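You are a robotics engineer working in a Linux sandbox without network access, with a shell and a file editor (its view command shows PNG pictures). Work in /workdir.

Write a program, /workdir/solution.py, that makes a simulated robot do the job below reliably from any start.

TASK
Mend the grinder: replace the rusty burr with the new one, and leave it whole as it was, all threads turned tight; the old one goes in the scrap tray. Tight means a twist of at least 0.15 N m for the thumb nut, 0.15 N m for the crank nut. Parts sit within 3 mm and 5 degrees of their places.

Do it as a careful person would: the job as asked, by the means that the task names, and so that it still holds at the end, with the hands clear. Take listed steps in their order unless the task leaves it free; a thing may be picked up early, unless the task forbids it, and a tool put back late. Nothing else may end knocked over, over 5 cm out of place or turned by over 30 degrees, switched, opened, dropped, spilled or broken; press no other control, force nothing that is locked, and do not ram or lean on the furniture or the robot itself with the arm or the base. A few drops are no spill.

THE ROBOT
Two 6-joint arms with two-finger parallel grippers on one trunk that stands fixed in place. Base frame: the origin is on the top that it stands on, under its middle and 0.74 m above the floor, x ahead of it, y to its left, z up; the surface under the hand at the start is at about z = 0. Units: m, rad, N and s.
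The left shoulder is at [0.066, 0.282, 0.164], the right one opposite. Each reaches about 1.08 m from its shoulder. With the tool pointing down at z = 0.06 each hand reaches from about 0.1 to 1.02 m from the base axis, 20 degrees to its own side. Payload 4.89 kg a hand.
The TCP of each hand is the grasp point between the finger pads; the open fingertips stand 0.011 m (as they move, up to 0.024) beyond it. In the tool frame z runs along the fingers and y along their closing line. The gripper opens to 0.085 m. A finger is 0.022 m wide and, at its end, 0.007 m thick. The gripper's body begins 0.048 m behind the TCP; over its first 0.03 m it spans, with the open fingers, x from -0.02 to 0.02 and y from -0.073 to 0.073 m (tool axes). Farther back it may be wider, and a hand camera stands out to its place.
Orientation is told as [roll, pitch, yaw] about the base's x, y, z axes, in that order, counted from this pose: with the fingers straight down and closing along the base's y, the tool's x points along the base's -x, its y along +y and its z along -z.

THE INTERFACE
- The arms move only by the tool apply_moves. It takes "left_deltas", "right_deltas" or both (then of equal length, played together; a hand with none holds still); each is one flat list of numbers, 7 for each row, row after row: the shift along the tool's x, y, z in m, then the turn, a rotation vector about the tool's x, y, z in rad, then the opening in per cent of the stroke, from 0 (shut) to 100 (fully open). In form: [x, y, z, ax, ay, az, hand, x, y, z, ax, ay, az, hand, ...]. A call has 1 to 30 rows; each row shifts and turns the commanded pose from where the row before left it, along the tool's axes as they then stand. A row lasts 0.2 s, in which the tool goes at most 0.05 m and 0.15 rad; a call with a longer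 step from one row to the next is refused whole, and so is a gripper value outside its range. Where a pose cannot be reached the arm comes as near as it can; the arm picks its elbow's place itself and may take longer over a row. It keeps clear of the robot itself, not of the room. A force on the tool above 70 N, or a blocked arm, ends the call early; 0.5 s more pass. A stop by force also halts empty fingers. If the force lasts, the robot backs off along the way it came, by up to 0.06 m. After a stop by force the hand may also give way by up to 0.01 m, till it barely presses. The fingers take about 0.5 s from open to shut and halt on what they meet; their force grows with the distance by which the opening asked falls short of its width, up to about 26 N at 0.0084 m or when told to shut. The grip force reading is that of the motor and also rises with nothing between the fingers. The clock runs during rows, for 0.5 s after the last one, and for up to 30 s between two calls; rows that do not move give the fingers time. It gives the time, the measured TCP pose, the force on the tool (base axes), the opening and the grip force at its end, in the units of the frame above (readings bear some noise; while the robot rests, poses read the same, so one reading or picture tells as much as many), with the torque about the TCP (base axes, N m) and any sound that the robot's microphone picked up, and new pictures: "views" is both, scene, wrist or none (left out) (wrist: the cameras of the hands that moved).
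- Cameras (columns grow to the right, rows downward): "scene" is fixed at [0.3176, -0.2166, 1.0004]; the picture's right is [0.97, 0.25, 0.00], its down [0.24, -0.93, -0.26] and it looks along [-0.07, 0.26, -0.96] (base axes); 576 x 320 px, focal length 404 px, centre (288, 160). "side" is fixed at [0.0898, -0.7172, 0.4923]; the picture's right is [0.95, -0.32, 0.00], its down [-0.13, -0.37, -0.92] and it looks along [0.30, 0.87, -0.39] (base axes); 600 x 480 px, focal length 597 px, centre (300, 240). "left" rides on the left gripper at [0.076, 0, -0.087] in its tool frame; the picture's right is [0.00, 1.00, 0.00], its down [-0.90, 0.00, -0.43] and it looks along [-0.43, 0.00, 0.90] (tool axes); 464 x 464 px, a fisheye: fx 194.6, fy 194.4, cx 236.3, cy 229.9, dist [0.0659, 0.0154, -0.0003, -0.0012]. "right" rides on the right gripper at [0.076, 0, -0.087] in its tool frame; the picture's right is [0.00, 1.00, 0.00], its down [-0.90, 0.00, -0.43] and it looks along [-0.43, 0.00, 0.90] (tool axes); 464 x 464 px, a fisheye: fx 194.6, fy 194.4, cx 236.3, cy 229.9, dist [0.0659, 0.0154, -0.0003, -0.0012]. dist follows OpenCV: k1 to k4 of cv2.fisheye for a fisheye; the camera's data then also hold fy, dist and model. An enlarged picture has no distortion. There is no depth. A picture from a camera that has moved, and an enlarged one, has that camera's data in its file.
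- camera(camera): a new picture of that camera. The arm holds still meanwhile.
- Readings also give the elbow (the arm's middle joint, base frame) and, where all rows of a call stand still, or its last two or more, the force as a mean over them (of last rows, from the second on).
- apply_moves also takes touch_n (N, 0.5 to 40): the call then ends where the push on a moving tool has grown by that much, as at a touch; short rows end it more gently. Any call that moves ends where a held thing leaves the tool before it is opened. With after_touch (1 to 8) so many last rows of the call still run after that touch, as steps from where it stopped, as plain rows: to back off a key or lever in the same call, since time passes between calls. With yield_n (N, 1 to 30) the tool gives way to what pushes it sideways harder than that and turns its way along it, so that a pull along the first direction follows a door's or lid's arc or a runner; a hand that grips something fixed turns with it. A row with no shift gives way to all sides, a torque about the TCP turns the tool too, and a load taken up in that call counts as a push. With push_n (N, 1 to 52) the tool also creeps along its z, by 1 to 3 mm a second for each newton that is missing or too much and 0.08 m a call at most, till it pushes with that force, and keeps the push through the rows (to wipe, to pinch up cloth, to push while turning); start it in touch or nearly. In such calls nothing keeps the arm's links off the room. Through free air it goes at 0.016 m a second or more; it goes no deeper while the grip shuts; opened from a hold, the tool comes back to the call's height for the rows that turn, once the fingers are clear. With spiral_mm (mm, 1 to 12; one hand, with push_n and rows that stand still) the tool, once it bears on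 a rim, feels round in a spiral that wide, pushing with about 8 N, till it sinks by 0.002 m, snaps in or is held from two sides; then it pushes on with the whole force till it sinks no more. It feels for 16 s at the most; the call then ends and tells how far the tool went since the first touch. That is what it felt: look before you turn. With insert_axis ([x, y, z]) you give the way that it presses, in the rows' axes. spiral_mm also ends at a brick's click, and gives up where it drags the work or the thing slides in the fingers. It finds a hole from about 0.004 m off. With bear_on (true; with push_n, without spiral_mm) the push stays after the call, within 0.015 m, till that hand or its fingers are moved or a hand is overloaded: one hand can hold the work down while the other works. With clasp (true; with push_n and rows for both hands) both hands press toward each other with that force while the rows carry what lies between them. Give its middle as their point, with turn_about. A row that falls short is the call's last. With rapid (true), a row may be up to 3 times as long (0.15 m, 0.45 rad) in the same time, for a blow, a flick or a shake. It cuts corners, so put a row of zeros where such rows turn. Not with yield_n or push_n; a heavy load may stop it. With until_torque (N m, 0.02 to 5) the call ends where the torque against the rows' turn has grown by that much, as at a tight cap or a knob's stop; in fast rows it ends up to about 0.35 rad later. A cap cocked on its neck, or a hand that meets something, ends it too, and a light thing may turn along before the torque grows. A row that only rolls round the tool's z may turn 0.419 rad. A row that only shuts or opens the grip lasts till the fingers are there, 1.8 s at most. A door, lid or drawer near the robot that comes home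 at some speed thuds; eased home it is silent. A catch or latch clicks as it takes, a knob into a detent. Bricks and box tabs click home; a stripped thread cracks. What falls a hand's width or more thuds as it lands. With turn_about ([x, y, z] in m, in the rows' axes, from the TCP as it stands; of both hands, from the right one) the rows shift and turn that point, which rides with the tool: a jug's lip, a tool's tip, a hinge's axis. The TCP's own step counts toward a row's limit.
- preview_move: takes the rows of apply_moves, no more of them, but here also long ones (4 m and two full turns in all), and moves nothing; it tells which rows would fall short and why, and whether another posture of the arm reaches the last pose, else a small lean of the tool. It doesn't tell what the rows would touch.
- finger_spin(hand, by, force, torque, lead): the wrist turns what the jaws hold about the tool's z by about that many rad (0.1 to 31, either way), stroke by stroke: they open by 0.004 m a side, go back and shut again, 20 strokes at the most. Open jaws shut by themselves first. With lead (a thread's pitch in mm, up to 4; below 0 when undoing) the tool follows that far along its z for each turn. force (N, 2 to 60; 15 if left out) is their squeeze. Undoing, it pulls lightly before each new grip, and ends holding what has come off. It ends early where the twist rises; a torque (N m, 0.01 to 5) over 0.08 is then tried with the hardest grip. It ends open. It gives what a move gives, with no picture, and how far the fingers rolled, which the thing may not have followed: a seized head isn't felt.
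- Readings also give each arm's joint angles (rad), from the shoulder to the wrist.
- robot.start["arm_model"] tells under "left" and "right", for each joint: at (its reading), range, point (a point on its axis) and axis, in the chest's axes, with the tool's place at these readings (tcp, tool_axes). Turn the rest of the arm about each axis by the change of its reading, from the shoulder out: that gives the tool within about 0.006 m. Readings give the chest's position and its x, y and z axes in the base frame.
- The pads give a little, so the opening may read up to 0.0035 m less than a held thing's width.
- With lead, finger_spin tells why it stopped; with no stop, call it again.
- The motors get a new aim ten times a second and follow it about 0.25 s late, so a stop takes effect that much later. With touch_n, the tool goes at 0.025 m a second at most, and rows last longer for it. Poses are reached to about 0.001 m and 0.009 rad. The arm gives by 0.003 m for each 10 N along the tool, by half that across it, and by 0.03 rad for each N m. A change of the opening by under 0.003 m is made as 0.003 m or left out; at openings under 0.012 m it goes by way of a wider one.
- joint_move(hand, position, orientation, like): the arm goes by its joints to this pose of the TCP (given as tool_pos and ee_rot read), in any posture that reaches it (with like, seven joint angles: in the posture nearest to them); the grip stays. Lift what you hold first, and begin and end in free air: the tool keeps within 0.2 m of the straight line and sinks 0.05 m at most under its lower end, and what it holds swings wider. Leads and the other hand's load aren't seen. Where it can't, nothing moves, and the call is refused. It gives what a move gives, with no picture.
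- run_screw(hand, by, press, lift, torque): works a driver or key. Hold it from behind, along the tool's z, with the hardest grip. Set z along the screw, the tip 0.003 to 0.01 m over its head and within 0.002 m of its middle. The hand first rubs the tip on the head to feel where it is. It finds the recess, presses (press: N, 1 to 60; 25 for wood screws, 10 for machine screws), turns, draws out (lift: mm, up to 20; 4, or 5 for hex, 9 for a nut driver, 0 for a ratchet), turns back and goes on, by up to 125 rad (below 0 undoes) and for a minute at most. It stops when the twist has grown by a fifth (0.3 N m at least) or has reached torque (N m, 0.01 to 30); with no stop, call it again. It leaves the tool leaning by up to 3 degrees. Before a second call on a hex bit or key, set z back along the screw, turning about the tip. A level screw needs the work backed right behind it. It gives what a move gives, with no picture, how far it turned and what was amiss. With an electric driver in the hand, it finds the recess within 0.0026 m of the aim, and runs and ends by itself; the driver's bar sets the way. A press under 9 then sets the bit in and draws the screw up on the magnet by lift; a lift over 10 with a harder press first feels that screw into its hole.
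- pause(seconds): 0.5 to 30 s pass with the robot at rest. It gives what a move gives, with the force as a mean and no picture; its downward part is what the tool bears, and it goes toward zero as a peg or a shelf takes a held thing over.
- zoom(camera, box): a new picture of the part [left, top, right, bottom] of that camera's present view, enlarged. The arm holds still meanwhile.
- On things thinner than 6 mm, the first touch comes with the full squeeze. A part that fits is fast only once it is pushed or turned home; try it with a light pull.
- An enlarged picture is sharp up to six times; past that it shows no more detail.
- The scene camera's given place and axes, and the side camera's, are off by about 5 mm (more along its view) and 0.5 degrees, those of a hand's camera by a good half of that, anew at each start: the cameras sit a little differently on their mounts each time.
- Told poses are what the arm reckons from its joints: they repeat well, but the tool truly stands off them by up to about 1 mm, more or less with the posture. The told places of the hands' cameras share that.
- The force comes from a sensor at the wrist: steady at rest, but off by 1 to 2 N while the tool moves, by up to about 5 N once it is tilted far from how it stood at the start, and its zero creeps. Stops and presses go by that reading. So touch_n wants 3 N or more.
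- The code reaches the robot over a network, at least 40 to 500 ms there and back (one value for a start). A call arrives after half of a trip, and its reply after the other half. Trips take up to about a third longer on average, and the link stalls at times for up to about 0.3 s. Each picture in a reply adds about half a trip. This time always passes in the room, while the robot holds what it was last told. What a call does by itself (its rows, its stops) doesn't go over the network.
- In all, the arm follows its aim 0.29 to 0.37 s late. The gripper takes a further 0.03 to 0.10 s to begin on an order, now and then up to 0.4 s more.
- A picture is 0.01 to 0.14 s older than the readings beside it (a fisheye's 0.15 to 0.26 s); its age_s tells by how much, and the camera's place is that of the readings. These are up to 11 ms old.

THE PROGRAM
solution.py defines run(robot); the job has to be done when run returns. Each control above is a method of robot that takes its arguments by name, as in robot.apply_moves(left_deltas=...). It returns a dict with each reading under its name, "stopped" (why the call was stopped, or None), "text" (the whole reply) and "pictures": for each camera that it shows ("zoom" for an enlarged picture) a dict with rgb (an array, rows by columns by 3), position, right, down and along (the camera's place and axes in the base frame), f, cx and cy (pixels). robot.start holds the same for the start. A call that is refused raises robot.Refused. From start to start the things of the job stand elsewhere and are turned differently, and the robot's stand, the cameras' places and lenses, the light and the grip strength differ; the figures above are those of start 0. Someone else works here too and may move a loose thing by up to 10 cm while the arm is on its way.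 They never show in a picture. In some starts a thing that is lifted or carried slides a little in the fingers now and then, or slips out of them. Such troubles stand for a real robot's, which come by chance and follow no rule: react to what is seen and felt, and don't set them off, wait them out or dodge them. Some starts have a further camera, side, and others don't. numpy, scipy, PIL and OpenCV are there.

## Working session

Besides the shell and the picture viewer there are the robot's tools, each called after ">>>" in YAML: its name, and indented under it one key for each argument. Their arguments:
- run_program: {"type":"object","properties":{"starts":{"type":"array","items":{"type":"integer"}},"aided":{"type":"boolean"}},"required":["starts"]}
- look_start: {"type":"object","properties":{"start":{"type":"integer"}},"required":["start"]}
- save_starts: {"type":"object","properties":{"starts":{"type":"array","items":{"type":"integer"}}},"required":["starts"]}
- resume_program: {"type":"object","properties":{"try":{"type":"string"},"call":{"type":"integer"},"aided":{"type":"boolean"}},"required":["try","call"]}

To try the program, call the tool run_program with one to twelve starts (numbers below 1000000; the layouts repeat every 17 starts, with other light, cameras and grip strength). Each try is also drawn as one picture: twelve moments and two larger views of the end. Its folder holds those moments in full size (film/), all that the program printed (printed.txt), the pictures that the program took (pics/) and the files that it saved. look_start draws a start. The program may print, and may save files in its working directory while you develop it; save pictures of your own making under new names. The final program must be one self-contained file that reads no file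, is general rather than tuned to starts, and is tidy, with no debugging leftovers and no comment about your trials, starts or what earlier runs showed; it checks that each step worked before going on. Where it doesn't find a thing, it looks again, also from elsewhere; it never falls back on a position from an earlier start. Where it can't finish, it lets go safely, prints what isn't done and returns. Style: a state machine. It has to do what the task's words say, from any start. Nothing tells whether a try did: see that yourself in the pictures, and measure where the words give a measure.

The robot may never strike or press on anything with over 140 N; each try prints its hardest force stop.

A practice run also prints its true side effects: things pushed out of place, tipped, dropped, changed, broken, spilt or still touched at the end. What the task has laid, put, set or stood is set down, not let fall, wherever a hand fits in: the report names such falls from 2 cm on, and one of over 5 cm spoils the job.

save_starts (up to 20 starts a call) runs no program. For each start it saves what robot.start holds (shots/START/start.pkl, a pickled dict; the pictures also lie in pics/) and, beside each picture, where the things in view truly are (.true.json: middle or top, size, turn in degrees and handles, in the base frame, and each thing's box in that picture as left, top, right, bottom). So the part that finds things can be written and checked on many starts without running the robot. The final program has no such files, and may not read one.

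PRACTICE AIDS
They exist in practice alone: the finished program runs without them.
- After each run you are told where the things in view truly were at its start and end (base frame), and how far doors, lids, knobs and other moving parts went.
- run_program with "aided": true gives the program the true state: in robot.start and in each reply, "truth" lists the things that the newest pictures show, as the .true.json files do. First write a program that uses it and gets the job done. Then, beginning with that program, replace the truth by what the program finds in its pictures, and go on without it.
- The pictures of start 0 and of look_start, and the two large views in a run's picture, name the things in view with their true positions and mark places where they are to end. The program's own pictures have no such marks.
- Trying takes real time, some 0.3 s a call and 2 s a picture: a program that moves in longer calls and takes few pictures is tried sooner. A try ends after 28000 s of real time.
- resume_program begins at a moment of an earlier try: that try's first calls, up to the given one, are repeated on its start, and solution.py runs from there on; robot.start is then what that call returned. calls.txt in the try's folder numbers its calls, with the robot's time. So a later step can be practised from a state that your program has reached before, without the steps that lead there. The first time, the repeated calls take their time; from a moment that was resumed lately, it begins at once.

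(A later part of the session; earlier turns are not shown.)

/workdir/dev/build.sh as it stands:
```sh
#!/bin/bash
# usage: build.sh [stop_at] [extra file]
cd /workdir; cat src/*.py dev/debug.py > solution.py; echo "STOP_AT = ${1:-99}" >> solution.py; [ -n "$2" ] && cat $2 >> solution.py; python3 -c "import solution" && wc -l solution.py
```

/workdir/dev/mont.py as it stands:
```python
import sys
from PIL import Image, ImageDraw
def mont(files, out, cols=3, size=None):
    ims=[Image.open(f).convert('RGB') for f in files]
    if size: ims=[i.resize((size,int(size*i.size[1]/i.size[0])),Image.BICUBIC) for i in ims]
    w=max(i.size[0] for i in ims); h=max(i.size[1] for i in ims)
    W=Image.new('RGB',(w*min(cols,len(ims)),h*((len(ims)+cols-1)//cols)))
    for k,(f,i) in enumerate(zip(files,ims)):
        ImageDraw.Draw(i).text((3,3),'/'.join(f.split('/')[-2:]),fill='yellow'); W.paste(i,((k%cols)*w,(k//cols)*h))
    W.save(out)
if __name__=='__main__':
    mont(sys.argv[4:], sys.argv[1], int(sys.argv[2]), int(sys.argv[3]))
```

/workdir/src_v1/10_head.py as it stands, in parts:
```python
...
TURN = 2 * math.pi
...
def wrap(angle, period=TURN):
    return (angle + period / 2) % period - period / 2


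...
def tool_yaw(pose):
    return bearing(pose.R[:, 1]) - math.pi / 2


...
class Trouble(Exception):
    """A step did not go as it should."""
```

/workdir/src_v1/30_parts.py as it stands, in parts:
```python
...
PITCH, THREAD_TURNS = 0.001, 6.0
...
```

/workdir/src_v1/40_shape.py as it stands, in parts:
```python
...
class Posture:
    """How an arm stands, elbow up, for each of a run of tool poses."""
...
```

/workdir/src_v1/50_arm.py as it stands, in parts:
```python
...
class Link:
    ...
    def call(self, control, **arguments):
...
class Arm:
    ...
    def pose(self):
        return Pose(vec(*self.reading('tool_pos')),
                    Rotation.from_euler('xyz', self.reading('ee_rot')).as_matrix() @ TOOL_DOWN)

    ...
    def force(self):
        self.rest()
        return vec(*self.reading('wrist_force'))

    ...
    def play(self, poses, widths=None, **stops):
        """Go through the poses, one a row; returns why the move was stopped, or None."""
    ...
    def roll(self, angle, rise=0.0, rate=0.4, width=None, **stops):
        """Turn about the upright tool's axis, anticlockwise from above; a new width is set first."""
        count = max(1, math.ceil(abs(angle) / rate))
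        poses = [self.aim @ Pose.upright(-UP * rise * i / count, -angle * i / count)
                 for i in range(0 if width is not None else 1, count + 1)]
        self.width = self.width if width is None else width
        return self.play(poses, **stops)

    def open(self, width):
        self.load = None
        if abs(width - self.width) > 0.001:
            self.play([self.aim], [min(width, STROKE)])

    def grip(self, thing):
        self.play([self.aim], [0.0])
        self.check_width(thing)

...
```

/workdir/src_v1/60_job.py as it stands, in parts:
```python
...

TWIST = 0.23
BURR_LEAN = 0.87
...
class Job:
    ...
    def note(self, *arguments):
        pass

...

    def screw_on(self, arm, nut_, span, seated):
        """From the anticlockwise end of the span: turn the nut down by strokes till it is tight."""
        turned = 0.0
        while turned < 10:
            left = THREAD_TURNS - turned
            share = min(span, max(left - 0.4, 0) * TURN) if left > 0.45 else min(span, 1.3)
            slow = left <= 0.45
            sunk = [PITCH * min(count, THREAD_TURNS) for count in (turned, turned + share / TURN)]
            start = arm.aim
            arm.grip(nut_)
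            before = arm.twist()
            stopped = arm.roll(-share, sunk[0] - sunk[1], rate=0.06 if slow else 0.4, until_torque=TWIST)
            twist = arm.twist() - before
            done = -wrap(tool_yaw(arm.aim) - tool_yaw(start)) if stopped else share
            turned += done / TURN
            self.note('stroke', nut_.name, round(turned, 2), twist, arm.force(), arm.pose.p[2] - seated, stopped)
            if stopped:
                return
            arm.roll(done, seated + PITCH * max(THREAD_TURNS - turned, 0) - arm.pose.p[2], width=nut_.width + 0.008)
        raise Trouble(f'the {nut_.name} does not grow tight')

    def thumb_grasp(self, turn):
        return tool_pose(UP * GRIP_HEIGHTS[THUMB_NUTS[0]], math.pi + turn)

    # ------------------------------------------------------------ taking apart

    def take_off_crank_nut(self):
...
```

```bash
cd /workdir
python3 - <<'E'
import re
p='/workdir/src/60_job.py'; s=open(p).read()
a=s.index("    def screw_on(self"); b=s.index("    def thumb_grasp")
s=s[:a]+'''    def screw_on(self, arm, nut_, span, seated):
        """From the anticlockwise end of the span: turn the nut down by strokes till it is tight."""
        turned, resisted = 0.0, 0
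        while turned < 10:
            left = THREAD_TURNS - turned
            slow = left <= 0.45
            share = min(span, 1.2 if slow else (left - 0.4) * TURN)
            sunk = [PITCH * min(count, THREAD_TURNS) for count in (turned, turned + share / TURN)]
            start = arm.aim
            arm.grip(nut_)
            before = arm.twist()
            stopped = arm.roll(-share, sunk[0] - sunk[1], rate=0.08 if slow else 0.4, until_torque=TWIST)
            twist = arm.twist() - before
            done = -wrap(tool_yaw(arm.aim) - tool_yaw(start) + share / 2) + share / 2
            turned += done / TURN
            self.note('stroke', nut_.name, round(turned, 2), twist, arm.force(), arm.pose.p[2] - seated, stopped and stopped[:40])
            if stopped:
                T=self.link.call('camera',camera=arm.side).get('truth') or []
                self.note('   truth', [(t['name'],t['yaw']) for t in T if 'nut' in t['name'] or t['name'] in ('grinder box','grinder spindle')])
            resisted += bool(stopped)
            if resisted >= 3:
                return
            arm.roll(done, seated + PITCH * max(THREAD_TURNS - turned, 0) - arm.pose.p[2], width=nut_.width + 0.008)
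        raise Trouble(f'the {nut_.name} does not grow tight')

'''+s[b:]
s=s.replace("TWIST = 0.23","TWIST = 0.19")
open(p,'w').write(s)
p='/workdir/src/50_arm.py'; s=open(p).read()
s=s.replace("""        self.width = self.width if width is None else width
        return self.play(poses, **stops)""","""        if Posture(self.side, [self.aim] + poses).slack < 0:
            raise Trouble(f'the {self.side} wrist cannot turn that far')
        self.width = self.width if width is None else width
        return self.play(poses, **stops)""")
open(p,'w').write(s)
E
dev/build.sh
```

```text
1562 solution.py
```

>>> run_program:
  starts: [2,3,6,7,10,12,13,16]
  aided: true

```text
start 2: the program ran to its end; ended at 765 s after 445 calls; force stops 0; side effects: none; picture: runs/020_start2/film.png
truly, at the start (base frame, m): grinder box middle [0.39, 0.055, 0.053], turned -143.0 degrees; grounds box middle [0.375, 0.075, 0.035], turned -143.0 degrees; grinder spindle middle [0.389, 0.055, 0.137], turned 172.0 degrees; burr middle [0.287, 0.335, 0.022], turned 2.0 degrees; grinder hopper middle [0.39, 0.055, 0.133], turned -98.0 degrees; grinder crank middle [0.347, 0.061, 0.207], turned 172.0 degrees; thumb nut middle [0.401, 0.137, 0.101], turned -143.0 degrees; thumb nut middle [0.379, -0.026, 0.101], turned -143.0 degrees; crank nut middle [0.389, 0.056, 0.205], turned 172.0 degrees; rusty burr middle [0.39, 0.055, 0.107], turned 172.0 degrees; grinder scrap top [0.372, -0.158, 0.004], turned -89.0 degrees; grinder leaflet middle [0.636, 0.08, 0.133], turned -87.0 degrees; spares board middle [0.363, 0.333, 0.013], turned -70.0 degrees
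truly, at the end (base frame, m): grinder box middle [0.389, 0.054, 0.053], turned -142.0 degrees; grounds box middle [0.373, 0.074, 0.035], turned -142.0 degrees; grinder spindle middle [0.389, 0.054, 0.137], turned -52.0 degrees; burr middle [0.287, 0.335, 0.022], turned 2.0 degrees; grinder hopper middle [0.389, 0.053, 0.133], turned -97.0 degrees; grinder crank middle [0.254, -0.042, 0.02], turned -85.0 degrees; thumb nut middle [0.45, 0.224, 0.007], turned -139.0 degrees; thumb nut middle [0.475, -0.075, 0.007], turned -131.0 degrees; crank nut middle [0.275, 0.174, 0.007], turned -64.0 degrees; rusty burr middle [0.388, 0.054, 0.107], turned -52.0 degrees; grinder scrap top [0.372, -0.158, 0.004], turned -89.0 degrees; grinder leaflet middle [0.636, 0.08, 0.133], turned -87.0 degrees; scrap tray middle [0.372, -0.158, 0.013], turned -89.0 degrees; spares board middle [0.363, 0.333, 0.013], turned -70.0 degrees
FAIL take_off_hopper Trouble('the left arm was stopped on its way: stopped in row 5 (left hand): the held thing left the tool; the commanded pose is now the measured one') calls 445

start 3: the program ran to its end; ended at 549 s after 287 calls; force stops 0; side effects: grinder nut0 is still touched; picture: runs/020_start3/film.png
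truly, at the start (base frame, m): grinder box middle [0.254, -0.021, 0.053], turned -62.0 degrees; grounds box middle [0.232, -0.033, 0.035], turned -62.0 degrees; grinder spindle middle [0.254, -0.021, 0.137], turned -107.0 degrees; burr middle [0.351, 0.301, 0.025], turned -140.0 degrees; grinder hopper middle [0.254, -0.021, 0.133], turned -17.0 degrees; grinder crank middle [0.242, -0.062, 0.207], turned -107.0 degrees; thumb nut middle [0.175, 0.002, 0.101], turned -62.0 degrees; thumb nut middle [0.333, -0.044, 0.101], turned -62.0 degrees; crank nut middle [0.254, -0.022, 0.205], turned -107.0 degrees; rusty burr middle [0.254, -0.021, 0.107], turned -107.0 degrees; grinder scrap top [0.374, -0.305, 0.004], turned -104.0 degrees
truly, at the end (base frame, m): grinder box middle [0.253, -0.02, 0.053], turned -62.0 degrees; grounds box middle [0.231, -0.032, 0.035], turned -62.0 degrees; grinder spindle middle [0.253, -0.02, 0.137], turned -52.0 degrees; burr middle [0.351, 0.301, 0.025], turned -140.0 degrees; grinder hopper middle [0.253, -0.02, 0.133], turned -17.0 degrees; grinder crank middle [0.183, 0.125, 0.02], turned 39.0 degrees; thumb nut middle [0.136, 0.015, 0.13], turned -55.0 degrees; thumb nut middle [0.332, -0.044, 0.101], turned -62.0 degrees; crank nut middle [0.375, 0.075, 0.007], turned 40.0 degrees; rusty burr middle [0.253, -0.02, 0.107], turned -52.0 degrees; grinder scrap top [0.374, -0.305, 0.004], turned -104.0 degrees; spares board middle [0.329, 0.228, 0.013], turned -68.0 degrees; scrap tray middle [0.374, -0.305, 0.013], turned -104.0 degrees
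FAIL take_off_thumb_nut Trouble('the left arm finds no free way') calls 287

start 6: the program ran to its end; ended at 687 s after 383 calls; force stops 0; side effects: grinder nut1 is still touched; picture: runs/020_start6/film.png
truly, at the start (base frame, m): grinder box middle [0.354, 0.062, 0.053], turned -119.0 degrees; grounds box middle [0.333, 0.074, 0.035], turned -119.0 degrees; grinder spindle middle [0.354, 0.062, 0.137], turned -164.0 degrees; burr middle [0.401, 0.374, 0.025], turned 39.0 degrees; grinder hopper middle [0.354, 0.062, 0.133], turned -74.0 degrees; grinder crank middle [0.313, 0.05, 0.207], turned -164.0 degrees; thumb nut middle [0.332, 0.141, 0.101], turned -119.0 degrees; thumb nut middle [0.377, -0.016, 0.101], turned -119.0 degrees; crank nut middle [0.354, 0.062, 0.205], turned -164.0 degrees; rusty burr middle [0.354, 0.062, 0.107], turned -164.0 degrees; grinder scrap top [0.331, -0.153, 0.004], turned -89.0 degrees; grinder leaflet middle [0.616, 0.09, 0.133], turned -86.0 degrees
truly, at the end (base frame, m): grinder box middle [0.354, 0.061, 0.053], turned -119.0 degrees; grounds box middle [0.332, 0.073, 0.035], turned -119.0 degrees; grinder spindle middle [0.354, 0.061, 0.137], turned -52.0 degrees; burr middle [0.401, 0.374, 0.025], turned 39.0 degrees; grinder hopper middle [0.354, 0.061, 0.133], turned -74.0 degrees; grinder crank middle [0.194, 0.124, 0.02], turned -142.0 degrees; thumb nut middle [0.276, 0.224, 0.007], turned -32.0 degrees; thumb nut middle [0.377, -0.018, 0.108], turned 0.0 degrees; crank nut middle [0.424, 0.2, 0.007], turned 40.0 degrees; rusty burr middle [0.353, 0.061, 0.107], turned -52.0 degrees; grinder scrap top [0.331, -0.153, 0.004], turned -89.0 degrees; scrap tray middle [0.331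, -0.153, 0.013], turned -89.0 degrees; grinder leaflet middle [0.616, 0.09, 0.133], turned -86.0 degrees; spares board middle [0.382, 0.401, 0.013], turned -101.0 degrees
FAIL take_off_thumb_nut Trouble('the right arm was stopped on its way: None') calls 383

start 7: the program ran to its end; ended at 502 s after 266 calls; force stops 0; side effects: none; picture: runs/020_start7/film.png
truly, at the start (base frame, m): grinder box middle [0.302, 0.062, 0.053], turned -73.0 degrees; grounds box middle [0.279, 0.055, 0.035], turned -73.0 degrees; grinder spindle middle [0.302, 0.062, 0.137], turned -118.0 degrees; burr middle [0.36, 0.276, 0.025], turned -43.0 degrees; grinder hopper middle [0.302, 0.062, 0.133], turned -28.0 degrees; grinder crank middle [0.282, 0.024, 0.207], turned -118.0 degrees; thumb nut middle [0.23, 0.1, 0.101], turned -73.0 degrees; thumb nut middle [0.375, 0.024, 0.101], turned -73.0 degrees; crank nut middle [0.302, 0.062, 0.205], turned -118.0 degrees; rusty burr middle [0.302, 0.062, 0.107], turned -118.0 degrees; grinder scrap top [0.394, -0.224, 0.004], turned -70.0 degrees; grinder leaflet middle [0.664, -0.014, 0.133], turned -77.0 degrees; scrap tray middle [0.394, -0.224, 0.013], turned -70.0 degrees
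truly, at the end (base frame, m): grinder box middle [0.302, 0.063, 0.053], turned -73.0 degrees; grounds box middle [0.278, 0.056, 0.035], turned -73.0 degrees; grinder spindle middle [0.302, 0.063, 0.137], turned -52.0 degrees; burr middle [0.36, 0.276, 0.025], turned -43.0 degrees; grinder hopper middle [0.302, 0.063, 0.133], turned -28.0 degrees; grinder crank middle [0.458, 0.108, 0.02], turned -78.0 degrees; thumb nut middle [0.133, 0.143, 0.009], turned 103.0 degrees; thumb nut middle [0.374, 0.025, 0.101], turned -73.0 degrees; crank nut middle [0.225, 0.2, 0.007], turned 89.0 degrees; rusty burr middle [0.302, 0.063, 0.107], turned -52.0 degrees; grinder scrap top [0.394, -0.224, 0.004], turned -70.0 degrees; spares board middle [0.324, 0.284, 0.013], turned -116.0 degrees; scrap tray middle [0.394, -0.224, 0.013], turned -70.0 degrees
truly, parts that move: brown mailer left outer wall turns from 90 (shut) to 0 (open) degrees: 0 at the start, 0 to 0 on the way, 0 at the end; brown mailer left inner wall turns from 90 (shut) to 0 (open) degrees: 0 at the start, 0 to 0 on the way, 0 at the end; brown mailer right outer wall turns from 90 (shut) to 0 (open) degrees: 0 at the start, 0 to 0 on the way, 0 at the end; brown mailer right wall top turns from 90 (shut) to 0 (open) degrees: 0 at the start, 0 to 0 on the way, 0 at the end; brown mailer right inner wall turns from 90 (shut) to 0 (open) degrees: 0 at the start, 0 to 0 on the way, 0 at the end
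FAIL take_off_thumb_nut Trouble('the left arm was stopped on its way: stopped in row 1 (left hand): the held thing left the tool; the commanded pose is now the measured one') calls 266

start 10: the program ran to its end; ended at 838 s after 488 calls; force stops 0; side effects: none; picture: runs/020_start10/film.png
truly, at the start (base frame, m): grinder box middle [0.329, 0.037, 0.053], turned -91.0 degrees; grounds box middle [0.304, 0.038, 0.035], turned -91.0 degrees; grinder spindle middle [0.329, 0.037, 0.137], turned -136.0 degrees; burr middle [0.368, 0.309, 0.025], turned -80.0 degrees; grinder hopper middle [0.329, 0.037, 0.133], turned -46.0 degrees; grinder crank middle [0.298, 0.008, 0.207], turned -136.0 degrees; thumb nut middle [0.273, 0.097, 0.101], turned -91.0 degrees; thumb nut middle [0.386, -0.022, 0.101], turned -91.0 degrees; crank nut middle [0.329, 0.037, 0.205], turned -136.0 degrees; rusty burr middle [0.329, 0.037, 0.107], turned -136.0 degrees; grinder scrap top [0.392, -0.194, 0.004], turned -92.0 degrees; grinder leaflet middle [0.621, 0.107, 0.133], turned -95.0 degrees
truly, at the end (base frame, m): grinder box middle [0.329, 0.036, 0.053], turned -91.0 degrees; grounds box middle [0.304, 0.037, 0.035], turned -91.0 degrees; grinder spindle middle [0.328, 0.036, 0.137], turned -53.0 degrees; burr middle [0.368, 0.309, 0.025], turned -80.0 degrees; grinder hopper middle [0.225, -0.126, 0.045], turned -46.0 degrees; grinder crank middle [0.166, 0.126, 0.02], turned -145.0 degrees; thumb nut middle [0.101, 0.149, 0.007], turned -8.0 degrees; thumb nut middle [0.5, -0.149, 0.007], turned -127.0 degrees; crank nut middle [0.3, 0.199, 0.007], turned 38.0 degrees; rusty burr middle [0.392, -0.196, 0.019], turned 22.0 degrees;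 grinder scrap top [0.392, -0.194, 0.004], turned -92.0 degrees; spares board middle [0.399, 0.324, 0.013], turned -115.0 degrees; grinder leaflet middle [0.621, 0.107, 0.133], turned -95.0 degrees; scrap tray middle [0.392, -0.194, 0.013], turned -92.0 degrees
truly, parts that move: brown mailer left outer wall turns from 90 (shut) to 0 (open) degrees: 0 at the start, 0 to 0 on the way, 0 at the end; brown mailer right lid wing turns from 90 (shut) to 0 (open) degrees: 0 at the start, 0 to 0 on the way, 0 at the end; brown mailer lid turns from 90 (shut) to 0 (open) degrees: -0 at the start, -0 to -0 on the way, -0 at the end
FAIL fit_new_burr Trouble('there is no way to grip the new burr') calls 488

start 12: the program ran to its end; ended at 1061 s after 688 calls; force stops 0; side effects: grinder hopper is still touched; picture: runs/020_start12/film.png
truly, at the start (base frame, m): grinder box middle [0.211, 0.129, 0.053], turned -73.0 degrees; grounds box middle [0.187, 0.122, 0.035], turned -73.0 degrees; grinder spindle middle [0.21, 0.129, 0.137], turned -118.0 degrees; burr middle [0.381, 0.359, 0.025], turned -91.0 degrees; grinder hopper middle [0.211, 0.129, 0.133], turned -28.0 degrees; grinder crank middle [0.19, 0.091, 0.207], turned -118.0 degrees; thumb nut middle [0.138, 0.168, 0.101], turned -73.0 degrees; thumb nut middle [0.283, 0.091, 0.101], turned -73.0 degrees; crank nut middle [0.21, 0.129, 0.205], turned -118.0 degrees; rusty burr middle [0.211, 0.129, 0.107], turned -118.0 degrees; grinder scrap top [0.333, -0.091, 0.004], turned -104.0 degrees; grinder leaflet middle [0.624, 0.127, 0.133], turned -96.0 degrees; spares board middle [0.351, 0.359, 0.013], turned -80.0 degrees
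truly, at the end (base frame, m): grinder box middle [0.211, 0.129, 0.053], turned -73.0 degrees; grounds box middle [0.187, 0.122, 0.035], turned -73.0 degrees; grinder spindle middle [0.213, 0.128, 0.137], turned -62.0 degrees; burr middle [0.212, 0.128, 0.107], turned -62.0 degrees; grinder hopper middle [0.215, 0.128, 0.151], turned -28.0 degrees; grinder crank middle [0.4, 0.117, 0.02], turned -52.0 degrees; thumb nut middle [0.201, -0.05, 0.007], turned 13.0 degrees; thumb nut middle [0.373, 0.049, 0.007], turned 68.0 degrees; crank nut middle [0.35, 0.225, 0.007], turned -12.0 degrees; rusty burr middle [0.333, -0.091, 0.019], turned -23.0 degrees; grinder scrap top [0.333, -0.091, 0.004], turned -104.0 degrees; scrap tray middle [0.333, -0.091, 0.013], turned -104.0 degrees; spares board middle [0.351, 0.36, 0.013], turned -80.0 degrees; grinder leaflet middle [0.624, 0.127, 0.133], turned -96.0 degrees
FAIL fit_hopper Trouble('the hopper does not go onto its seat') calls 688

start 13: the program ran to its end; ended at 1930 s after 1157 calls; force stops 0; side effects: none; picture: runs/020_start13/film.png
truly, at the start (base frame, m): grinder box middle [0.373, 0.021, 0.053], turned -150.0 degrees; grounds box middle [0.361, 0.042, 0.035], turned -150.0 degrees; grinder spindle middle [0.373, 0.021, 0.137], turned 165.0 degrees; burr middle [0.406, 0.187, 0.025], turned 60.0 degrees; grinder hopper middle [0.373, 0.021, 0.133], turned -105.0 degrees; grinder crank middle [0.332, 0.032, 0.207], turned 165.0 degrees; thumb nut middle [0.395, 0.1, 0.101], turned -150.0 degrees; thumb nut middle [0.352, -0.058, 0.101], turned -150.0 degrees; crank nut middle [0.373, 0.021, 0.205], turned 165.0 degrees; rusty burr middle [0.373, 0.021, 0.107], turned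 165.0 degrees; grinder scrap top [0.337, -0.209, 0.004], turned -108.0 degrees; scrap tray middle [0.337, -0.209, 0.013], turned -108.0 degrees; grinder leaflet middle [0.689, -0.016, 0.133], turned -100.0 degrees
truly, at the end (base frame, m): grinder box middle [0.372, 0.021, 0.053], turned -151.0 degrees; grounds box middle [0.359, 0.043, 0.035], turned -151.0 degrees; grinder spindle middle [0.372, 0.022, 0.137], turned 160.0 degrees; burr middle [0.372, 0.021, 0.107], turned 159.0 degrees; grinder hopper middle [0.373, 0.022, 0.133], turned -106.0 degrees; grinder crank middle [0.331, 0.033, 0.207], turned 164.0 degrees; thumb nut middle [0.394, 0.1, 0.101], turned 121.0 degrees; thumb nut middle [0.349, -0.058, 0.101], turned 72.0 degrees; crank nut middle [0.372, 0.022, 0.204], turned -123.0 degrees; rusty burr middle [0.336, -0.204, 0.019], turned -1.0 degrees; grinder scrap top [0.337, -0.209, 0.004], turned -108.0 degrees; scrap tray middle [0.337, -0.209, 0.013], turned -108.0 degrees; spares board middle [0.36, 0.239, 0.013], turned -98.0 degrees
END 14 calls 1157

start 16: the program ran to its end; ended at 2332 s after 1304 calls; force stops 0; side effects: none; picture: runs/020_start16/film.png
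truly, at the start (base frame, m): grinder box middle [0.37, 0.125, 0.053], turned -76.0 degrees; grounds box middle [0.346, 0.118, 0.035], turned -76.0 degrees; grinder spindle middle [0.37, 0.124, 0.137], turned -121.0 degrees; burr middle [0.356, 0.402, 0.025], turned -124.0 degrees; grinder hopper middle [0.37, 0.125, 0.133], turned -31.0 degrees; grinder crank middle [0.348, 0.088, 0.207], turned -121.0 degrees; thumb nut middle [0.3, 0.167, 0.101], turned -76.0 degrees; thumb nut middle [0.441, 0.082, 0.101], turned -76.0 degrees; crank nut middle [0.37, 0.124, 0.205], turned -121.0 degrees; rusty burr middle [0.37, 0.124, 0.107], turned -121.0 degrees; grinder scrap top [0.343, -0.148, 0.004], turned -127.0 degrees; grinder leaflet middle [0.661, 0.183, 0.133], turned -79.0 degrees; scrap tray middle [0.343, -0.148, 0.013], turned -127.0 degrees; spares board middle [0.37, 0.44, 0.013], turned -90.0 degrees
truly, at the end (base frame, m): grinder box middle [0.369, 0.124, 0.053], turned -77.0 degrees; grounds box middle [0.344, 0.118, 0.035], turned -77.0 degrees; grinder spindle middle [0.369, 0.124, 0.137], turned -124.0 degrees; grinder hopper middle [0.369, 0.124, 0.133], turned -32.0 degrees; grinder crank middle [0.348, 0.087, 0.207], turned -120.0 degrees; thumb nut middle [0.299, 0.167, 0.101], turned 14.0 degrees; thumb nut middle [0.439, 0.08, 0.101], turned 97.0 degrees; crank nut middle [0.369, 0.124, 0.205], turned 142.0 degrees; rusty burr middle [0.341, -0.148, 0.019], turned 1.0 degrees; grinder scrap top [0.343, -0.148, 0.004], turned -127.0 degrees; spares board middle [0.37, 0.439, 0.013], turned -90.0 degrees
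truly, parts that move: brown mailer right inner wall turns from 90 (shut) to 0 (open) degrees: 0 at the start, 0 to 0 on the way, 0 at the end
END 14 calls 1304
```

```bash
cd /workdir
for s in 13 16; do grep -B1 -A0 "truth" runs/020_start$s/log.txt | cut -c1-210 | grep -v '^--'; done; for s in 2 7 6 3; do echo "## $s"; grep -v '^ *\(File\|self\|getattr\|raise\|arm\|\^\)' runs/020_start$s/log.txt | tail -7 | cut -c1-220; tail -3 runs/020_start$s/trace.txt | cut -c1-330; done
```

```text
[751 1297s] stroke first thumb nut 6.03 0.04 [0.  0.  0.1] 0.0001 stopped in row 5 (left hand): the torque
[752 1297s]    truth [('grinder box', -151.0), ('grinder spindle', -52.0), ('thumb nut', 136.0), ('thumb nut', -65.0), ('crank nut', -63.0)]
[757 1303s] stroke first thumb nut 6.04 -0.06 [ 1.2 -0.7  0.2] 0.0002 stopped in row 3 (left hand): the torque
[758 1303s]    truth [('grinder box', -151.0), ('grinder spindle', -52.0), ('thumb nut', 130.0), ('thumb nut', -65.0), ('crank nut', -63.0)]
[763 1310s] stroke first thumb nut 6.06 -0.2 [ 0.7 -1.3  0.3] 0.0002 stopped in row 3 (left hand): the torque
[764 1310s]    truth [('grinder box', -151.0), ('grinder spindle', -52.0), ('thumb nut', 121.0), ('thumb nut', -65.0), ('crank nut', -63.0)]
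[962 1614s] stroke second thumb nut 6.02 -0.02 [ 0.7 -0.6  0.6] -0.0007 stopped in row 4 (left hand): the torque
[963 1614s]    truth [('grinder box', -151.0), ('grinder spindle', -52.0), ('thumb nut', 121.0), ('thumb nut', 84.0), ('crank nut', -63.0)]
[968 1621s] stroke second thumb nut 6.07 -0.16 [ 0.  -0.3  0.6] 0.0003 stopped in row 6 (left hand): the torque
[969 1621s]    truth [('grinder box', -151.0), ('grinder spindle', -52.0), ('thumb nut', 121.0), ('thumb nut', 75.0), ('crank nut', -63.0)]
[974 1628s] stroke second thumb nut 6.08 -0.06 [ 0.3 -1.1  0.2] 0.0003 stopped in row 3 (left hand): the torque
[975 1628s]    truth [('grinder box', -151.0), ('grinder spindle', -52.0), ('thumb nut', 121.0), ('thumb nut', 72.0), ('crank nut', -63.0)]
[1121 1869s] stroke crank nut 6.01 -0.05 [-1.2 -0.9  0.7] 0.0007 stopped in row 4 (left hand): the torque
[1122 1869s]    truth [('grinder box', -151.0), ('grinder spindle', -56.0), ('thumb nut', 121.0), ('thumb nut', 72.0), ('crank nut', 78.0)]
[1127 1880s] stroke crank nut 6.16 -0.01 [-0.6 -0.9  1.2] -0.0002 stopped in row 13 (left hand): the torqu
[1128 1880s]    truth [('grinder box', -151.0), ('grinder spindle', -58.0), ('thumb nut', 121.0), ('thumb nut', 72.0), ('crank nut', 23.0)]
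[1133 1887s] stroke crank nut 6.17 -0.01 [-1.1 -0.6  1.3] -0.0004 stopped in row 3 (left hand): the torque
[1134 1887s]    truth [('grinder box', -151.0), ('grinder spindle', -57.0), ('thumb nut', 121.0), ('thumb nut', 72.0), ('crank nut', 20.0)]
[818 1518s] stroke first thumb nut 6.12 -0.08 [-0.4  0.6  0.4] -0.0002 stopped in row 12 (left hand): the torqu
[819 1518s]    truth [('grinder box', -76.0), ('grinder spindle', -53.0), ('thumb nut', 15.0), ('thumb nut', 33.0), ('crank nut', 90.0)]
[824 1526s] stroke first thumb nut 6.14 0.11 [-1.8  1.7  0.5] -0.0003 stopped in row 4 (left hand): the torque
[825 1526s]    truth [('grinder box', -76.0), ('grinder spindle', -53.0), ('thumb nut', 15.0), ('thumb nut', 33.0), ('crank nut', 90.0)]
[830 1534s] stroke first thumb nut 6.15 0.13 [-0.5  0.9  0.1] -0.0005 stopped in row 4 (left hand): the torque
[831 1534s]    truth [('grinder box', -76.0), ('grinder spindle', -53.0), ('thumb nut', 15.0), ('thumb nut', 33.0), ('crank nut', 90.0)]
[1117 1990s] stroke second thumb nut 6.02 -0.05 [-1.3 -0.7  0.8] 0.0011 stopped in row 4 (right hand): the torqu
[1118 1990s]    truth [('grinder box', -77.0), ('grinder spindle', -53.0), ('thumb nut', 14.0), ('thumb nut', 97.0), ('crank nut', 90.0)]
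[1123 1998s] stroke second thumb nut 6.06 -0.05 [-0.7 -0.5  0.6] 0.0001 stopped in row 5 (right hand): the torqu
[1124 1998s]    truth [('grinder box', -77.0), ('grinder spindle', -53.0), ('thumb nut', 14.0), ('thumb nut', 96.0), ('crank nut', 90.0)]
[1129 2006s] stroke second thumb nut 6.09 -0.04 [-1.  -0.6  0.8] 0.0 stopped in row 5 (right hand): the torqu
[1130 2006s]    truth [('grinder box', -77.0), ('grinder spindle', -53.0), ('thumb nut', 14.0), ('thumb nut', 97.0), ('crank nut', 90.0)]
[1263 2260s] stroke crank nut 6.01 -0.01 [ 0.4  0.1 -0.2] 0.0001 stopped in row 3 (left hand): the torque
[1264 2260s]    truth [('grinder box', -77.0), ('grinder spindle', -58.0), ('thumb nut', 14.0), ('thumb nut', 97.0), ('crank nut', -90.0)]
[1269 2272s] stroke crank nut 6.16 0.0 [ 0.2 -0.1  0.3] 0.0 stopped in row 13 (left hand): the torqu
[1270 2272s]    truth [('grinder box', -77.0), ('grinder spindle', -58.0), ('thumb nut', 14.0), ('thumb nut', 97.0), ('crank nut', -146.0)]
[1275 2280s] stroke crank nut 6.17 -0.02 [-0.3  0.4  0.1] -0.0002 stopped in row 3 (left hand): the torque
[1276 2280s]    truth [('grinder box', -77.0), ('grinder spindle', -57.0), ('thumb nut', 14.0), ('thumb nut', 97.0), ('crank nut', -151.0)]
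## 2
[445 765s] Traceback (most recent call last):
    ~~~~~~~~~~~~~~~~~~^^^^^^^
    ~~~~~~~~~^^^^^^^^^^^^^^^^^^^^^^^^^^
    ~~~~~~~~^^^^^^^^^^^^^^^^^^^^^^^^^^^^^^^^^^^
    ~~~~~~~~~~~^^^^^^^^^^^^^^^^^^^^^^^^^^^^^
<run_path>.Trouble: the left arm was stopped on its way: stopped in row 5 (left hand): the held thing left the tool; the commanded pose is now the measured one

443 apply_moves {'left_deltas': 1} t=760.0 l [0.3892, 0.0536, 0.1832] [0.001, -0.002, 1.443] F[-1.8, -0.3, 1.5] T[0.05, -0.04, 0.02] w0.0232 q2.005 | r [0.4192, -0.3793, 0.4002] [0.0, -0.002, -0.004] F[-0.3, 0.6, 0.5] T[-0.1, -0.05, 0.01] w0.0505 q-0.264 []
444 apply_moves {'left_deltas': 15, 'touch_n': 9} t=763.8 l [0.3894, 0.0539, 0.2435] [0.001, -0.002, 1.443] F[0.6, -0.8, -2.9] T[0.1, 0.08, -0.01] w0.0232 q2.005 | r [0.4193, -0.3793, 0.4002] [0.0, -0.002, -0.004] F[-0.4, 0.6, 0.4] T[-0.09, -0.08, 0.01] w0.0505 q-0.264 []
445 apply_moves {'left_deltas': 6} t=765.1 l [0.3897, 0.0539, 0.2991] [-0.001, 0.0, 1.443] F[0.1, 0.0, 0.6] T[-0.02, 0.02, -0.02] w0.0 q2.005 | r [0.4192, -0.3793, 0.4002] [0.0, 0.0, -0.004] F[-0.4, 0.6, 0.6] T[-0.1, -0.08, 0.01] w0.0505 q-0.264 ['stopped in row 5 (left hand): the held thing left the tool; the commanded pose is 
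## 7
    ~~~~~~~~~^^^^^
    ~~~~~~~~~~~~~^^^^^^^^^^^^^^^^^^^^^^^^^^^^^^^^^^^^^^^^^^^^^^^^^^^^^^^^^^^^^^^^^^^^^^^^^^^^^^^
                              f'free place for the {thing.name}', ample=0.02))
    ~~~~~~~~~~^^^^^^^^^^^^^^^^^^^^^^^^^^^^^^^^^^^^^^^^^^
    ~~~~~~~~~~~^^^^^^^^^^^^^^^^^^
<run_path>.Trouble: the left arm was stopped on its way: stopped in row 1 (left hand): the held thing left the tool; the commanded pose is now the measured one

264 apply_moves {'left_deltas': 2} t=500.2 l [0.2297, 0.1002, 0.1521] [-0.004, 0.002, -0.483] F[0.1, -0.7, -1.0] T[0.11, 0.03, 0.02] w0.0247 q0.218 | r [0.4202, -0.3801, 0.4001] [-0.002, 0.0, 0.002] F[-0.7, 1.0, 0.2] T[-0.15, -0.1, -0.01] w0.0505 q-0.269 []
265 apply_moves {'left_deltas': 2} t=501.4 l [0.1945, 0.1194, 0.1526] [-0.004, 0.002, -0.482] F[0.7, -0.9, -0.3] T[0.11, 0.08, 0.01] w0.0224 q0.248 | r [0.4202, -0.3801, 0.4001] [0.0, 0.002, 0.002] F[-0.7, 0.7, 0.2] T[-0.12, -0.1, -0.01] w0.0505 q-0.269 []
266 apply_moves {'left_deltas': 8} t=502.1 l [0.1944, 0.1195, 0.1524] [-0.004, 0.002, -0.482] F[0.2, -0.9, 0.1] T[0.1, -0.01, 0.0] w0.0 q0.248 | r [0.4202, -0.3801, 0.4001] [-0.002, 0.0, 0.002] F[-0.7, 0.8, 0.1] T[-0.13, -0.1, -0.01] w0.0505 q-0.269 ['heard: thud', 'stopped in row 1 (left hand): the held thing left the tool; the
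## 6
    ~~~~~~~~~~~~~~~~~~^^^^^^^
    ~~~~~~~~~~~~^^^^^^^^^^^^^^^^^
    ~~~~~~~~^^^^^^^^^^^^^^
    ~~~~~~~~~^^^^^^^^^^^^^^^^^^^^^^^^^^^^^^^^^^^^^
    ~~~~~~~~~~~^^^^^^^^^^^^^^^^^^^^^^^^^^^^^
<run_path>.Trouble: the right arm was stopped on its way: None

381 apply_moves {'right_deltas': 5} t=684.0 l [0.4187, 0.4202, 0.4006] [-0.005, -0.003, -0.005] F[-1.1, -0.5, 1.1] T[0.08, -0.11, -0.01] w0.0371 q-0.394 | r [0.3757, -0.0164, 0.1307] [0.005, 0.002, 2.482] F[-5.2, -0.7, 0.5] T[-0.01, 0.1, 0.0] w0.0248 q-1.838 []
382 pause {'seconds': 0.5} t=685.2 l [0.4187, 0.4202, 0.4006] [-0.005, -0.003, -0.005] F[-1.1, -0.4, 0.7] T[0.06, -0.1, -0.02] w0.0371 q-0.394 | r [0.3757, -0.0164, 0.1307] [0.005, 0.002, 2.482] F[-5.3, -0.6, 0.7] T[-0.03, 0.08, 0.01] w0.0248 q-1.838 []
383 apply_moves {'right_deltas': 3} t=686.6 l [0.4187, 0.4202, 0.4006] [-0.005, -0.003, -0.005] F[-0.9, -0.7, 0.9] T[0.11, -0.06, -0.01] w0.0371 q-0.394 | r [0.3759, -0.0165, 0.132] [0.005, 0.002, 2.482] F[-4.9, -0.8, -1.6] T[0.04, 0.07, 0.0] w0.0248 q-1.838 []
## 3
    ~~~~~~~~~^^^^^
    ~~~~~~~~~~~~~^^^^^^^^^^^^^^^^^^^^^^^^^^^^^^^^^^^^^^^^^^^^^^^^^^^^^^^^^^^^^^^^^^^^^^^^^^^^^^^
                              f'free place for the {thing.name}', ample=0.02))
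    ~~~~~~~~~~^^^^^^^^^^^^^^^^^^^^^^^^^^^^^^^^^^^^^^^^^^
                ~~~~~~~~~~^^^^^^
<run_path>.Trouble: the left arm finds no free way

285 apply_moves {'left_deltas': 1} t=546.2 l [0.1749, 0.0038, 0.153] [0.0, 0.003, 0.326] F[-1.3, 0.2, -0.4] T[-0.02, -0.19, -0.05] w0.0248 q1.311 | r [0.42, -0.3801, 0.4004] [0.0, 0.001, 0.002] F[-0.2, -0.3, -0.7] T[0.03, -0.03, 0.02] w0.0505 q-0.269 []
286 apply_moves {'left_deltas': 2} t=547.5 l [0.1756, 0.0031, 0.153] [0.0, 0.005, -0.293] F[-1.1, -0.1, -0.3] T[0.03, -0.16, -0.05] w0.0248 q0.691 | r [0.42, -0.3801, 0.4004] [0.0, 0.001, 0.002] F[0.1, -0.4, -0.4] T[0.05, 0.02, 0.02] w0.0505 q-0.269 []
287 apply_moves {'left_deltas': 2} t=548.8 l [0.1363, 0.0148, 0.1529] [0.0, 0.003, -0.29] F[-0.6, -0.1, 0.2] T[0.05, -0.08, -0.03] w0.0248 q0.761 | r [0.42, -0.38, 0.4004] [0.0, 0.001, 0.002] F[0.0, 0.2, -0.4] T[-0.04, 0.0, 0.02] w0.0505 q-0.269 []
```

```bash
cd /workdir
grep -v '^ *\(File\|self\|getattr\|raise\|arm\|\^\|~\)' runs/020_start12/log.txt | sed -n '/===== 7/,$p' | cut -c1-190 | grep -v STOP; for s in 13 16; do sed -n '/===== 7/,/===== 10/p' runs/020_start$s/log.txt | cut -c1-170 | grep -v STOP; done
```

```text
[436 740s] ===== 7 scrap_old_burr
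[440 751s] box m=0.67 [210.6 129.2   1.1] yaw 152.1 tilt 0.0  | T [0.211, 0.129, 0.053] -73.0 0
[443 754s] spindle m=0.94 [210.4 128.9 210.1] yaw -51.0 tilt 0.0  | T [0.21, 0.129, 0.137] -52.0 0
[465 789s] held rusty burr m=0.61 [331.3 -91.3  62.5] yaw -22.5 tilt 2.3 d=[-0.7 -0.  -2.4] | T [0.332, -0.091, 0.05] -23.0 0
[474 799s] set down rusty burr [-0.0002 -0.     -0.0013] [-0.6  2.3  1.4]
[476 801s] ===== 8 fit_new_burr
[480 811s] box m=0.68 [211.1 129.1   1. ] yaw 152.1 tilt 0.0  | T [0.211, 0.129, 0.053] -73.0 0
[483 814s] spindle m=0.82 [210.6 128.8 209. ] yaw -51.8 tilt 0.0  | T [0.21, 0.129, 0.137] -52.0 0
[486 818s] board m=1.00 [351.4 359.6  -0. ] yaw 100.3 tilt 0.0  | T [0.351, 0.359, 0.013] -80.0 0
[486 818s] new burr m=0.73 [382.4 359.6  37. ] yaw 0.0 tilt 0.0  | T [0.381, 0.359, 0.025] -91.0 0
[489 821s] new burr m=0.71 [381.8 358.7  33.6] yaw -0.5 tilt 4.1  | T [0.381, 0.359, 0.025] -91.0 0
[492 824s] new burr m=0.62 [382.  359.1  39.8] yaw -0.3 tilt 4.2  | T [0.381, 0.359, 0.025] -91.0 0
[514 853s] held new burr m=0.69 [211.2 128.8 260.1] yaw 41.2 tilt 2.1 d=[ 0.2  0.7 -3.2] | T [0.211, 0.129, 0.247] -49.0 1
[524 872s] insert new burr [0. 0. 0.] 0.0257 [0.2 0.  0.5] [0.04, 0.09, -0.1]
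[531 882s] insert new burr [0.001 0.    0.   ] -0.0014 [ 1.2 -0.3  0.6] [0.05, 0.11, -0.14]
[533 885s] ===== 9 fit_hopper
[536 890s] box m=0.72 [210.8 129.2   1. ] yaw 152.1 tilt 0.0  | T [0.211, 0.129, 0.053] -73.0 0
[539 893s] spindle m=0.89 [211.4 128.8 209.1] yaw -51.8 tilt 0.0  | T [0.211, 0.129, 0.137] -52.0 0
[543 899s] hopper m=0.77 [ 250.3 -225.1    0.9] yaw 123.2 tilt 0.0  | T [0.25, -0.225, 0.045] -57.0 0
[563 923s] held hopper m=0.47 [205.4 133.4 234.7] yaw 152.5 tilt 1.6 d=[-5.2  5.   1.4] | T [0.21, 0.129, 0.273] -28.0 0
[572 942s] insert hopper [0. 0. 0.] 0.023 [-0.2 -0.3 -2.6] [0.04, 0.1, 0.01]
[582 952s] insert hopper [0.001 0.    0.   ] 0.0231 [-0.7 -0.1 -3.2] [0.04, -0.12, -0.01]
[592 963s] insert hopper [0.0005 0.0009 0.    ] 0.023 [-0.2  0.5 -2.1] [0.06, 0.08, -0.02]
[602 973s] insert hopper [-0.0005  0.0009  0.    ] 0.023 [-1.3  0.7 -2.7] [0.05, 0.05, -0.01]
[612 983s] insert hopper [-0.001  0.     0.   ] 0.0229 [-1.1  0.9 -2.7] [0.04, 0.11, -0.01]
[622 993s] insert hopper [-0.0005 -0.0009  0.    ] 0.0228 [-1.3  0.4 -2.5] [0.1, 0.05, -0.01]
[629 1000s] insert hopper [ 0.0005 -0.0009  0.    ] 0.023 [-0.4 -0.6 -3.1] [0.06, -0.08, 0.0]
[639 1011s] insert hopper [0.002 0.    0.   ] 0.023 [-0.1 -0.1 -2.5] [0.1, 0.05, -0.01]
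[649 1021s] insert hopper [0.001  0.0017 0.    ] 0.0231 [-0.6  0.2 -2.7] [0.02, -0.06, 0.0]
[659 1031s] insert hopper [-0.001   0.0017  0.    ] 0.0231 [-1.9  2.6 -2.3] [0.04, 0.04, 0.0]
[668 1040s] insert hopper [-0.002  0.     0.   ] 0.0231 [-3.3  2.3 -1.5] [0.05, 0.12, 0.0]
[678 1050s] insert hopper [-0.001  -0.0017  0.    ] 0.0231 [-0.7 -0.4 -3.2] [0.08, -0.08, 0.0]
[688 1061s] insert hopper [ 0.001  -0.0017  0.    ] 0.0231 [-0.1  0.  -2.7] [0.03, 0.04, -0.01]
[688 1061s] Traceback (most recent call last):
<run_path>.Trouble: the hopper does not go onto its seat

[430 779s] ===== 7 scrap_old_burr
[434 790s] box m=0.75 [371.2  20.8  -0.2] yaw 74.5 tilt 0.0  | T [0.372, 0.02, 0.053] -150.0 0
[437 794s] spindle m=0.97 [371.7  20.6 208.8] yaw -53.0 tilt 0.0  | T [0.372, 0.02, 0.137] -53.0 0
[460 832s] held rusty burr m=0.56 [ 333.8 -202.8   64.9] yaw 0.7 tilt 2.7 d=[-1.1 -0.  -0.8] | T [0.335, -0.204, 0.051] 0.0 0
[469 845s] set down rusty burr [-0.0005  0.0002 -0.0005] [-1.2  0.4  1.5]
[471 847s] ===== 8 fit_new_burr
[475 857s] box m=0.60 [370.9  19.8  -0.3] yaw 74.6 tilt 0.0  | T [0.372, 0.02, 0.053] -150.0 0
[478 861s] spindle m=0.95 [371.1  19.6 208.9] yaw -52.6 tilt 0.0  | T [0.372, 0.02, 0.137] -53.0 0
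[481 865s] board m=0.93 [359.3 239.   -0.2] yaw 171.8 tilt 0.0  | T [0.36, 0.239, 0.013] -98.0 0
[481 865s] new burr m=0.76 [406.3 186.   37. ] yaw 60.0 tilt 0.0  | T [0.406, 0.187, 0.025] 60.0 0
[484 869s] new burr m=0.73 [405.3 186.5  33.1] yaw 60.3 tilt 5.2  | T [0.406, 0.187, 0.025] 60.0 0
[487 873s] new burr m=0.72 [405.6 186.7  38.9] yaw 60.6 tilt 8.1  | T [0.406, 0.187, 0.025] 60.0 0
[506 903s] held new burr m=0.73 [372.1  22.6 259.5] yaw -52.9 tilt 6.8 d=[ 0.6  3.6 -2.9] | T [0.373, 0.02, 0.248] -53.0 8
[514 924s] insert new burr [0. 0. 0.] -0.0032 [-0.6 -0.6 -3.5] [0.16, 0.16, -0.03]
[516 928s] ===== 9 fit_hopper
[519 932s] box m=0.64 [371.7  19.8  -0.4] yaw 74.6 tilt 0.0  | T [0.372, 0.02, 0.053] -150.0 0
[522 936s] spindle m=0.82 [372.2  19.3 208.9] yaw -50.4 tilt 0.0  | T [0.373, 0.02, 0.137] -52.0 0
[526 945s] hopper m=0.70 [176.  100.2  -0.2] yaw 102.8 tilt 0.0  | T [0.177, 0.1, 0.045] -77.0 0
[541 965s] held hopper m=0.66 [371.6  19.4 232.4] yaw 74.1 tilt 0.2 d=[-0.5 -0.1 -0.3] | T [0.372, 0.02, 0.278] -106.0 0
[552 990s] insert hopper [0. 0. 0.] -0.0002 [-0.6  0.5 -2.4] [-0.16, -0.02, -0.01]
[554 993s] ===== 10 fit_thumb_nut first thumb nut
[442 880s] ===== 7 scrap_old_burr
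[446 891s] box m=0.74 [370.6 123.7   1.3] yaw 149.1 tilt 0.0  | T [0.37, 0.124, 0.053] -76.0 0
[449 896s] spindle m=0.90 [370.  124.  210.3] yaw -51.4 tilt 0.0  | T [0.37, 0.124, 0.137] -52.0 0
[467 930s] held rusty burr m=0.62 [ 338.2 -147.6   61.3] yaw -0.9 tilt 2.6 d=[-0.6  0.1 -3.3] | T [0.338, -0.147, 0.05] 0.0 0
[476 944s] set down rusty burr [ 0.0005  0.0003 -0.0013] [-1.8 -3.6 -1.6]
[478 947s] ===== 8 fit_new_burr
[482 957s] box m=0.76 [370.2 124.3   1.3] yaw 149.1 tilt 0.0  | T [0.37, 0.124, 0.053] -76.0 0
[485 961s] spindle m=0.96 [369.8 124.1 209. ] yaw -51.9 tilt 0.0  | T [0.37, 0.124, 0.137] -52.0 0
[488 966s] board m=1.00 [370.9 439.9  -0.3] yaw 0.1 tilt 0.0  | T [0.37, 0.44, 0.013] -90.0 0
[488 966s] new burr m=0.72 [355.9 401.9  37. ] yaw 60.0 tilt 0.0  | T [0.356, 0.402, 0.025] -124.0 0
[491 970s] new burr m=0.73 [355.7 402.5  36.4] yaw 55.7 tilt 1.3  | T [0.356, 0.402, 0.025] -124.0 0
[494 974s] new burr m=0.74 [355.8 402.3  40.5] yaw 55.6 tilt 4.9  | T [0.356, 0.402, 0.025] -124.0 0
[516 1011s] held new burr m=0.69 [370.2 126.1 261.4] yaw -51.3 tilt 3.8 d=[-0.7  2.  -2.4] | T [0.37, 0.125, 0.248] 129.0 5
[527 1038s] insert new burr [0. 0. 0.] -0.0015 [-1.8  0.3  1. ] [-0.02, -0.1, -0.12]
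[529 1041s] ===== 9 fit_hopper
[532 1046s] box m=0.78 [370.3 123.4   1.4] yaw 149.1 tilt 0.0  | T [0.37, 0.124, 0.053] -76.0 0
[535 1050s] spindle m=0.97 [369.8 123.5 209.1] yaw -51.9 tilt 0.0  | T [0.37, 0.124, 0.137] -52.0 0
[539 1059s] hopper m=0.80 [224.5  25.6   0.8] yaw 148.3 tilt 0.0  | T [0.225, 0.026, 0.045] -32.0 0
[559 1088s] held hopper m=0.76 [369.7 123.  234.8] yaw 149.0 tilt 0.4 d=[-0.  -0.2  0.2] | T [0.37, 0.123, 0.279] -31.0 0
[570 1115s] insert hopper [0. 0. 0.] -0.0002 [-0.7  0.5 -2.4] [-0.09, -0.08, -0.01]
[572 1118s] ===== 10 fit_thumb_nut first thumb nut
```

```bash
cd /workdir && python3 dev/mont.py tmp/a.png 4 400 runs/020_start12/v/0563_held_hopper.jpg runs/020_start13/v/0541_held_hopper.jpg runs/020_start13/v/0506_held_new_burr.jpg runs/020_start13/v/*held_crank.jpg runs/020_start13/v/*held_first*.jpg runs/020_start13/v/0526_hopper.jpg
```

```text
(no output)
```

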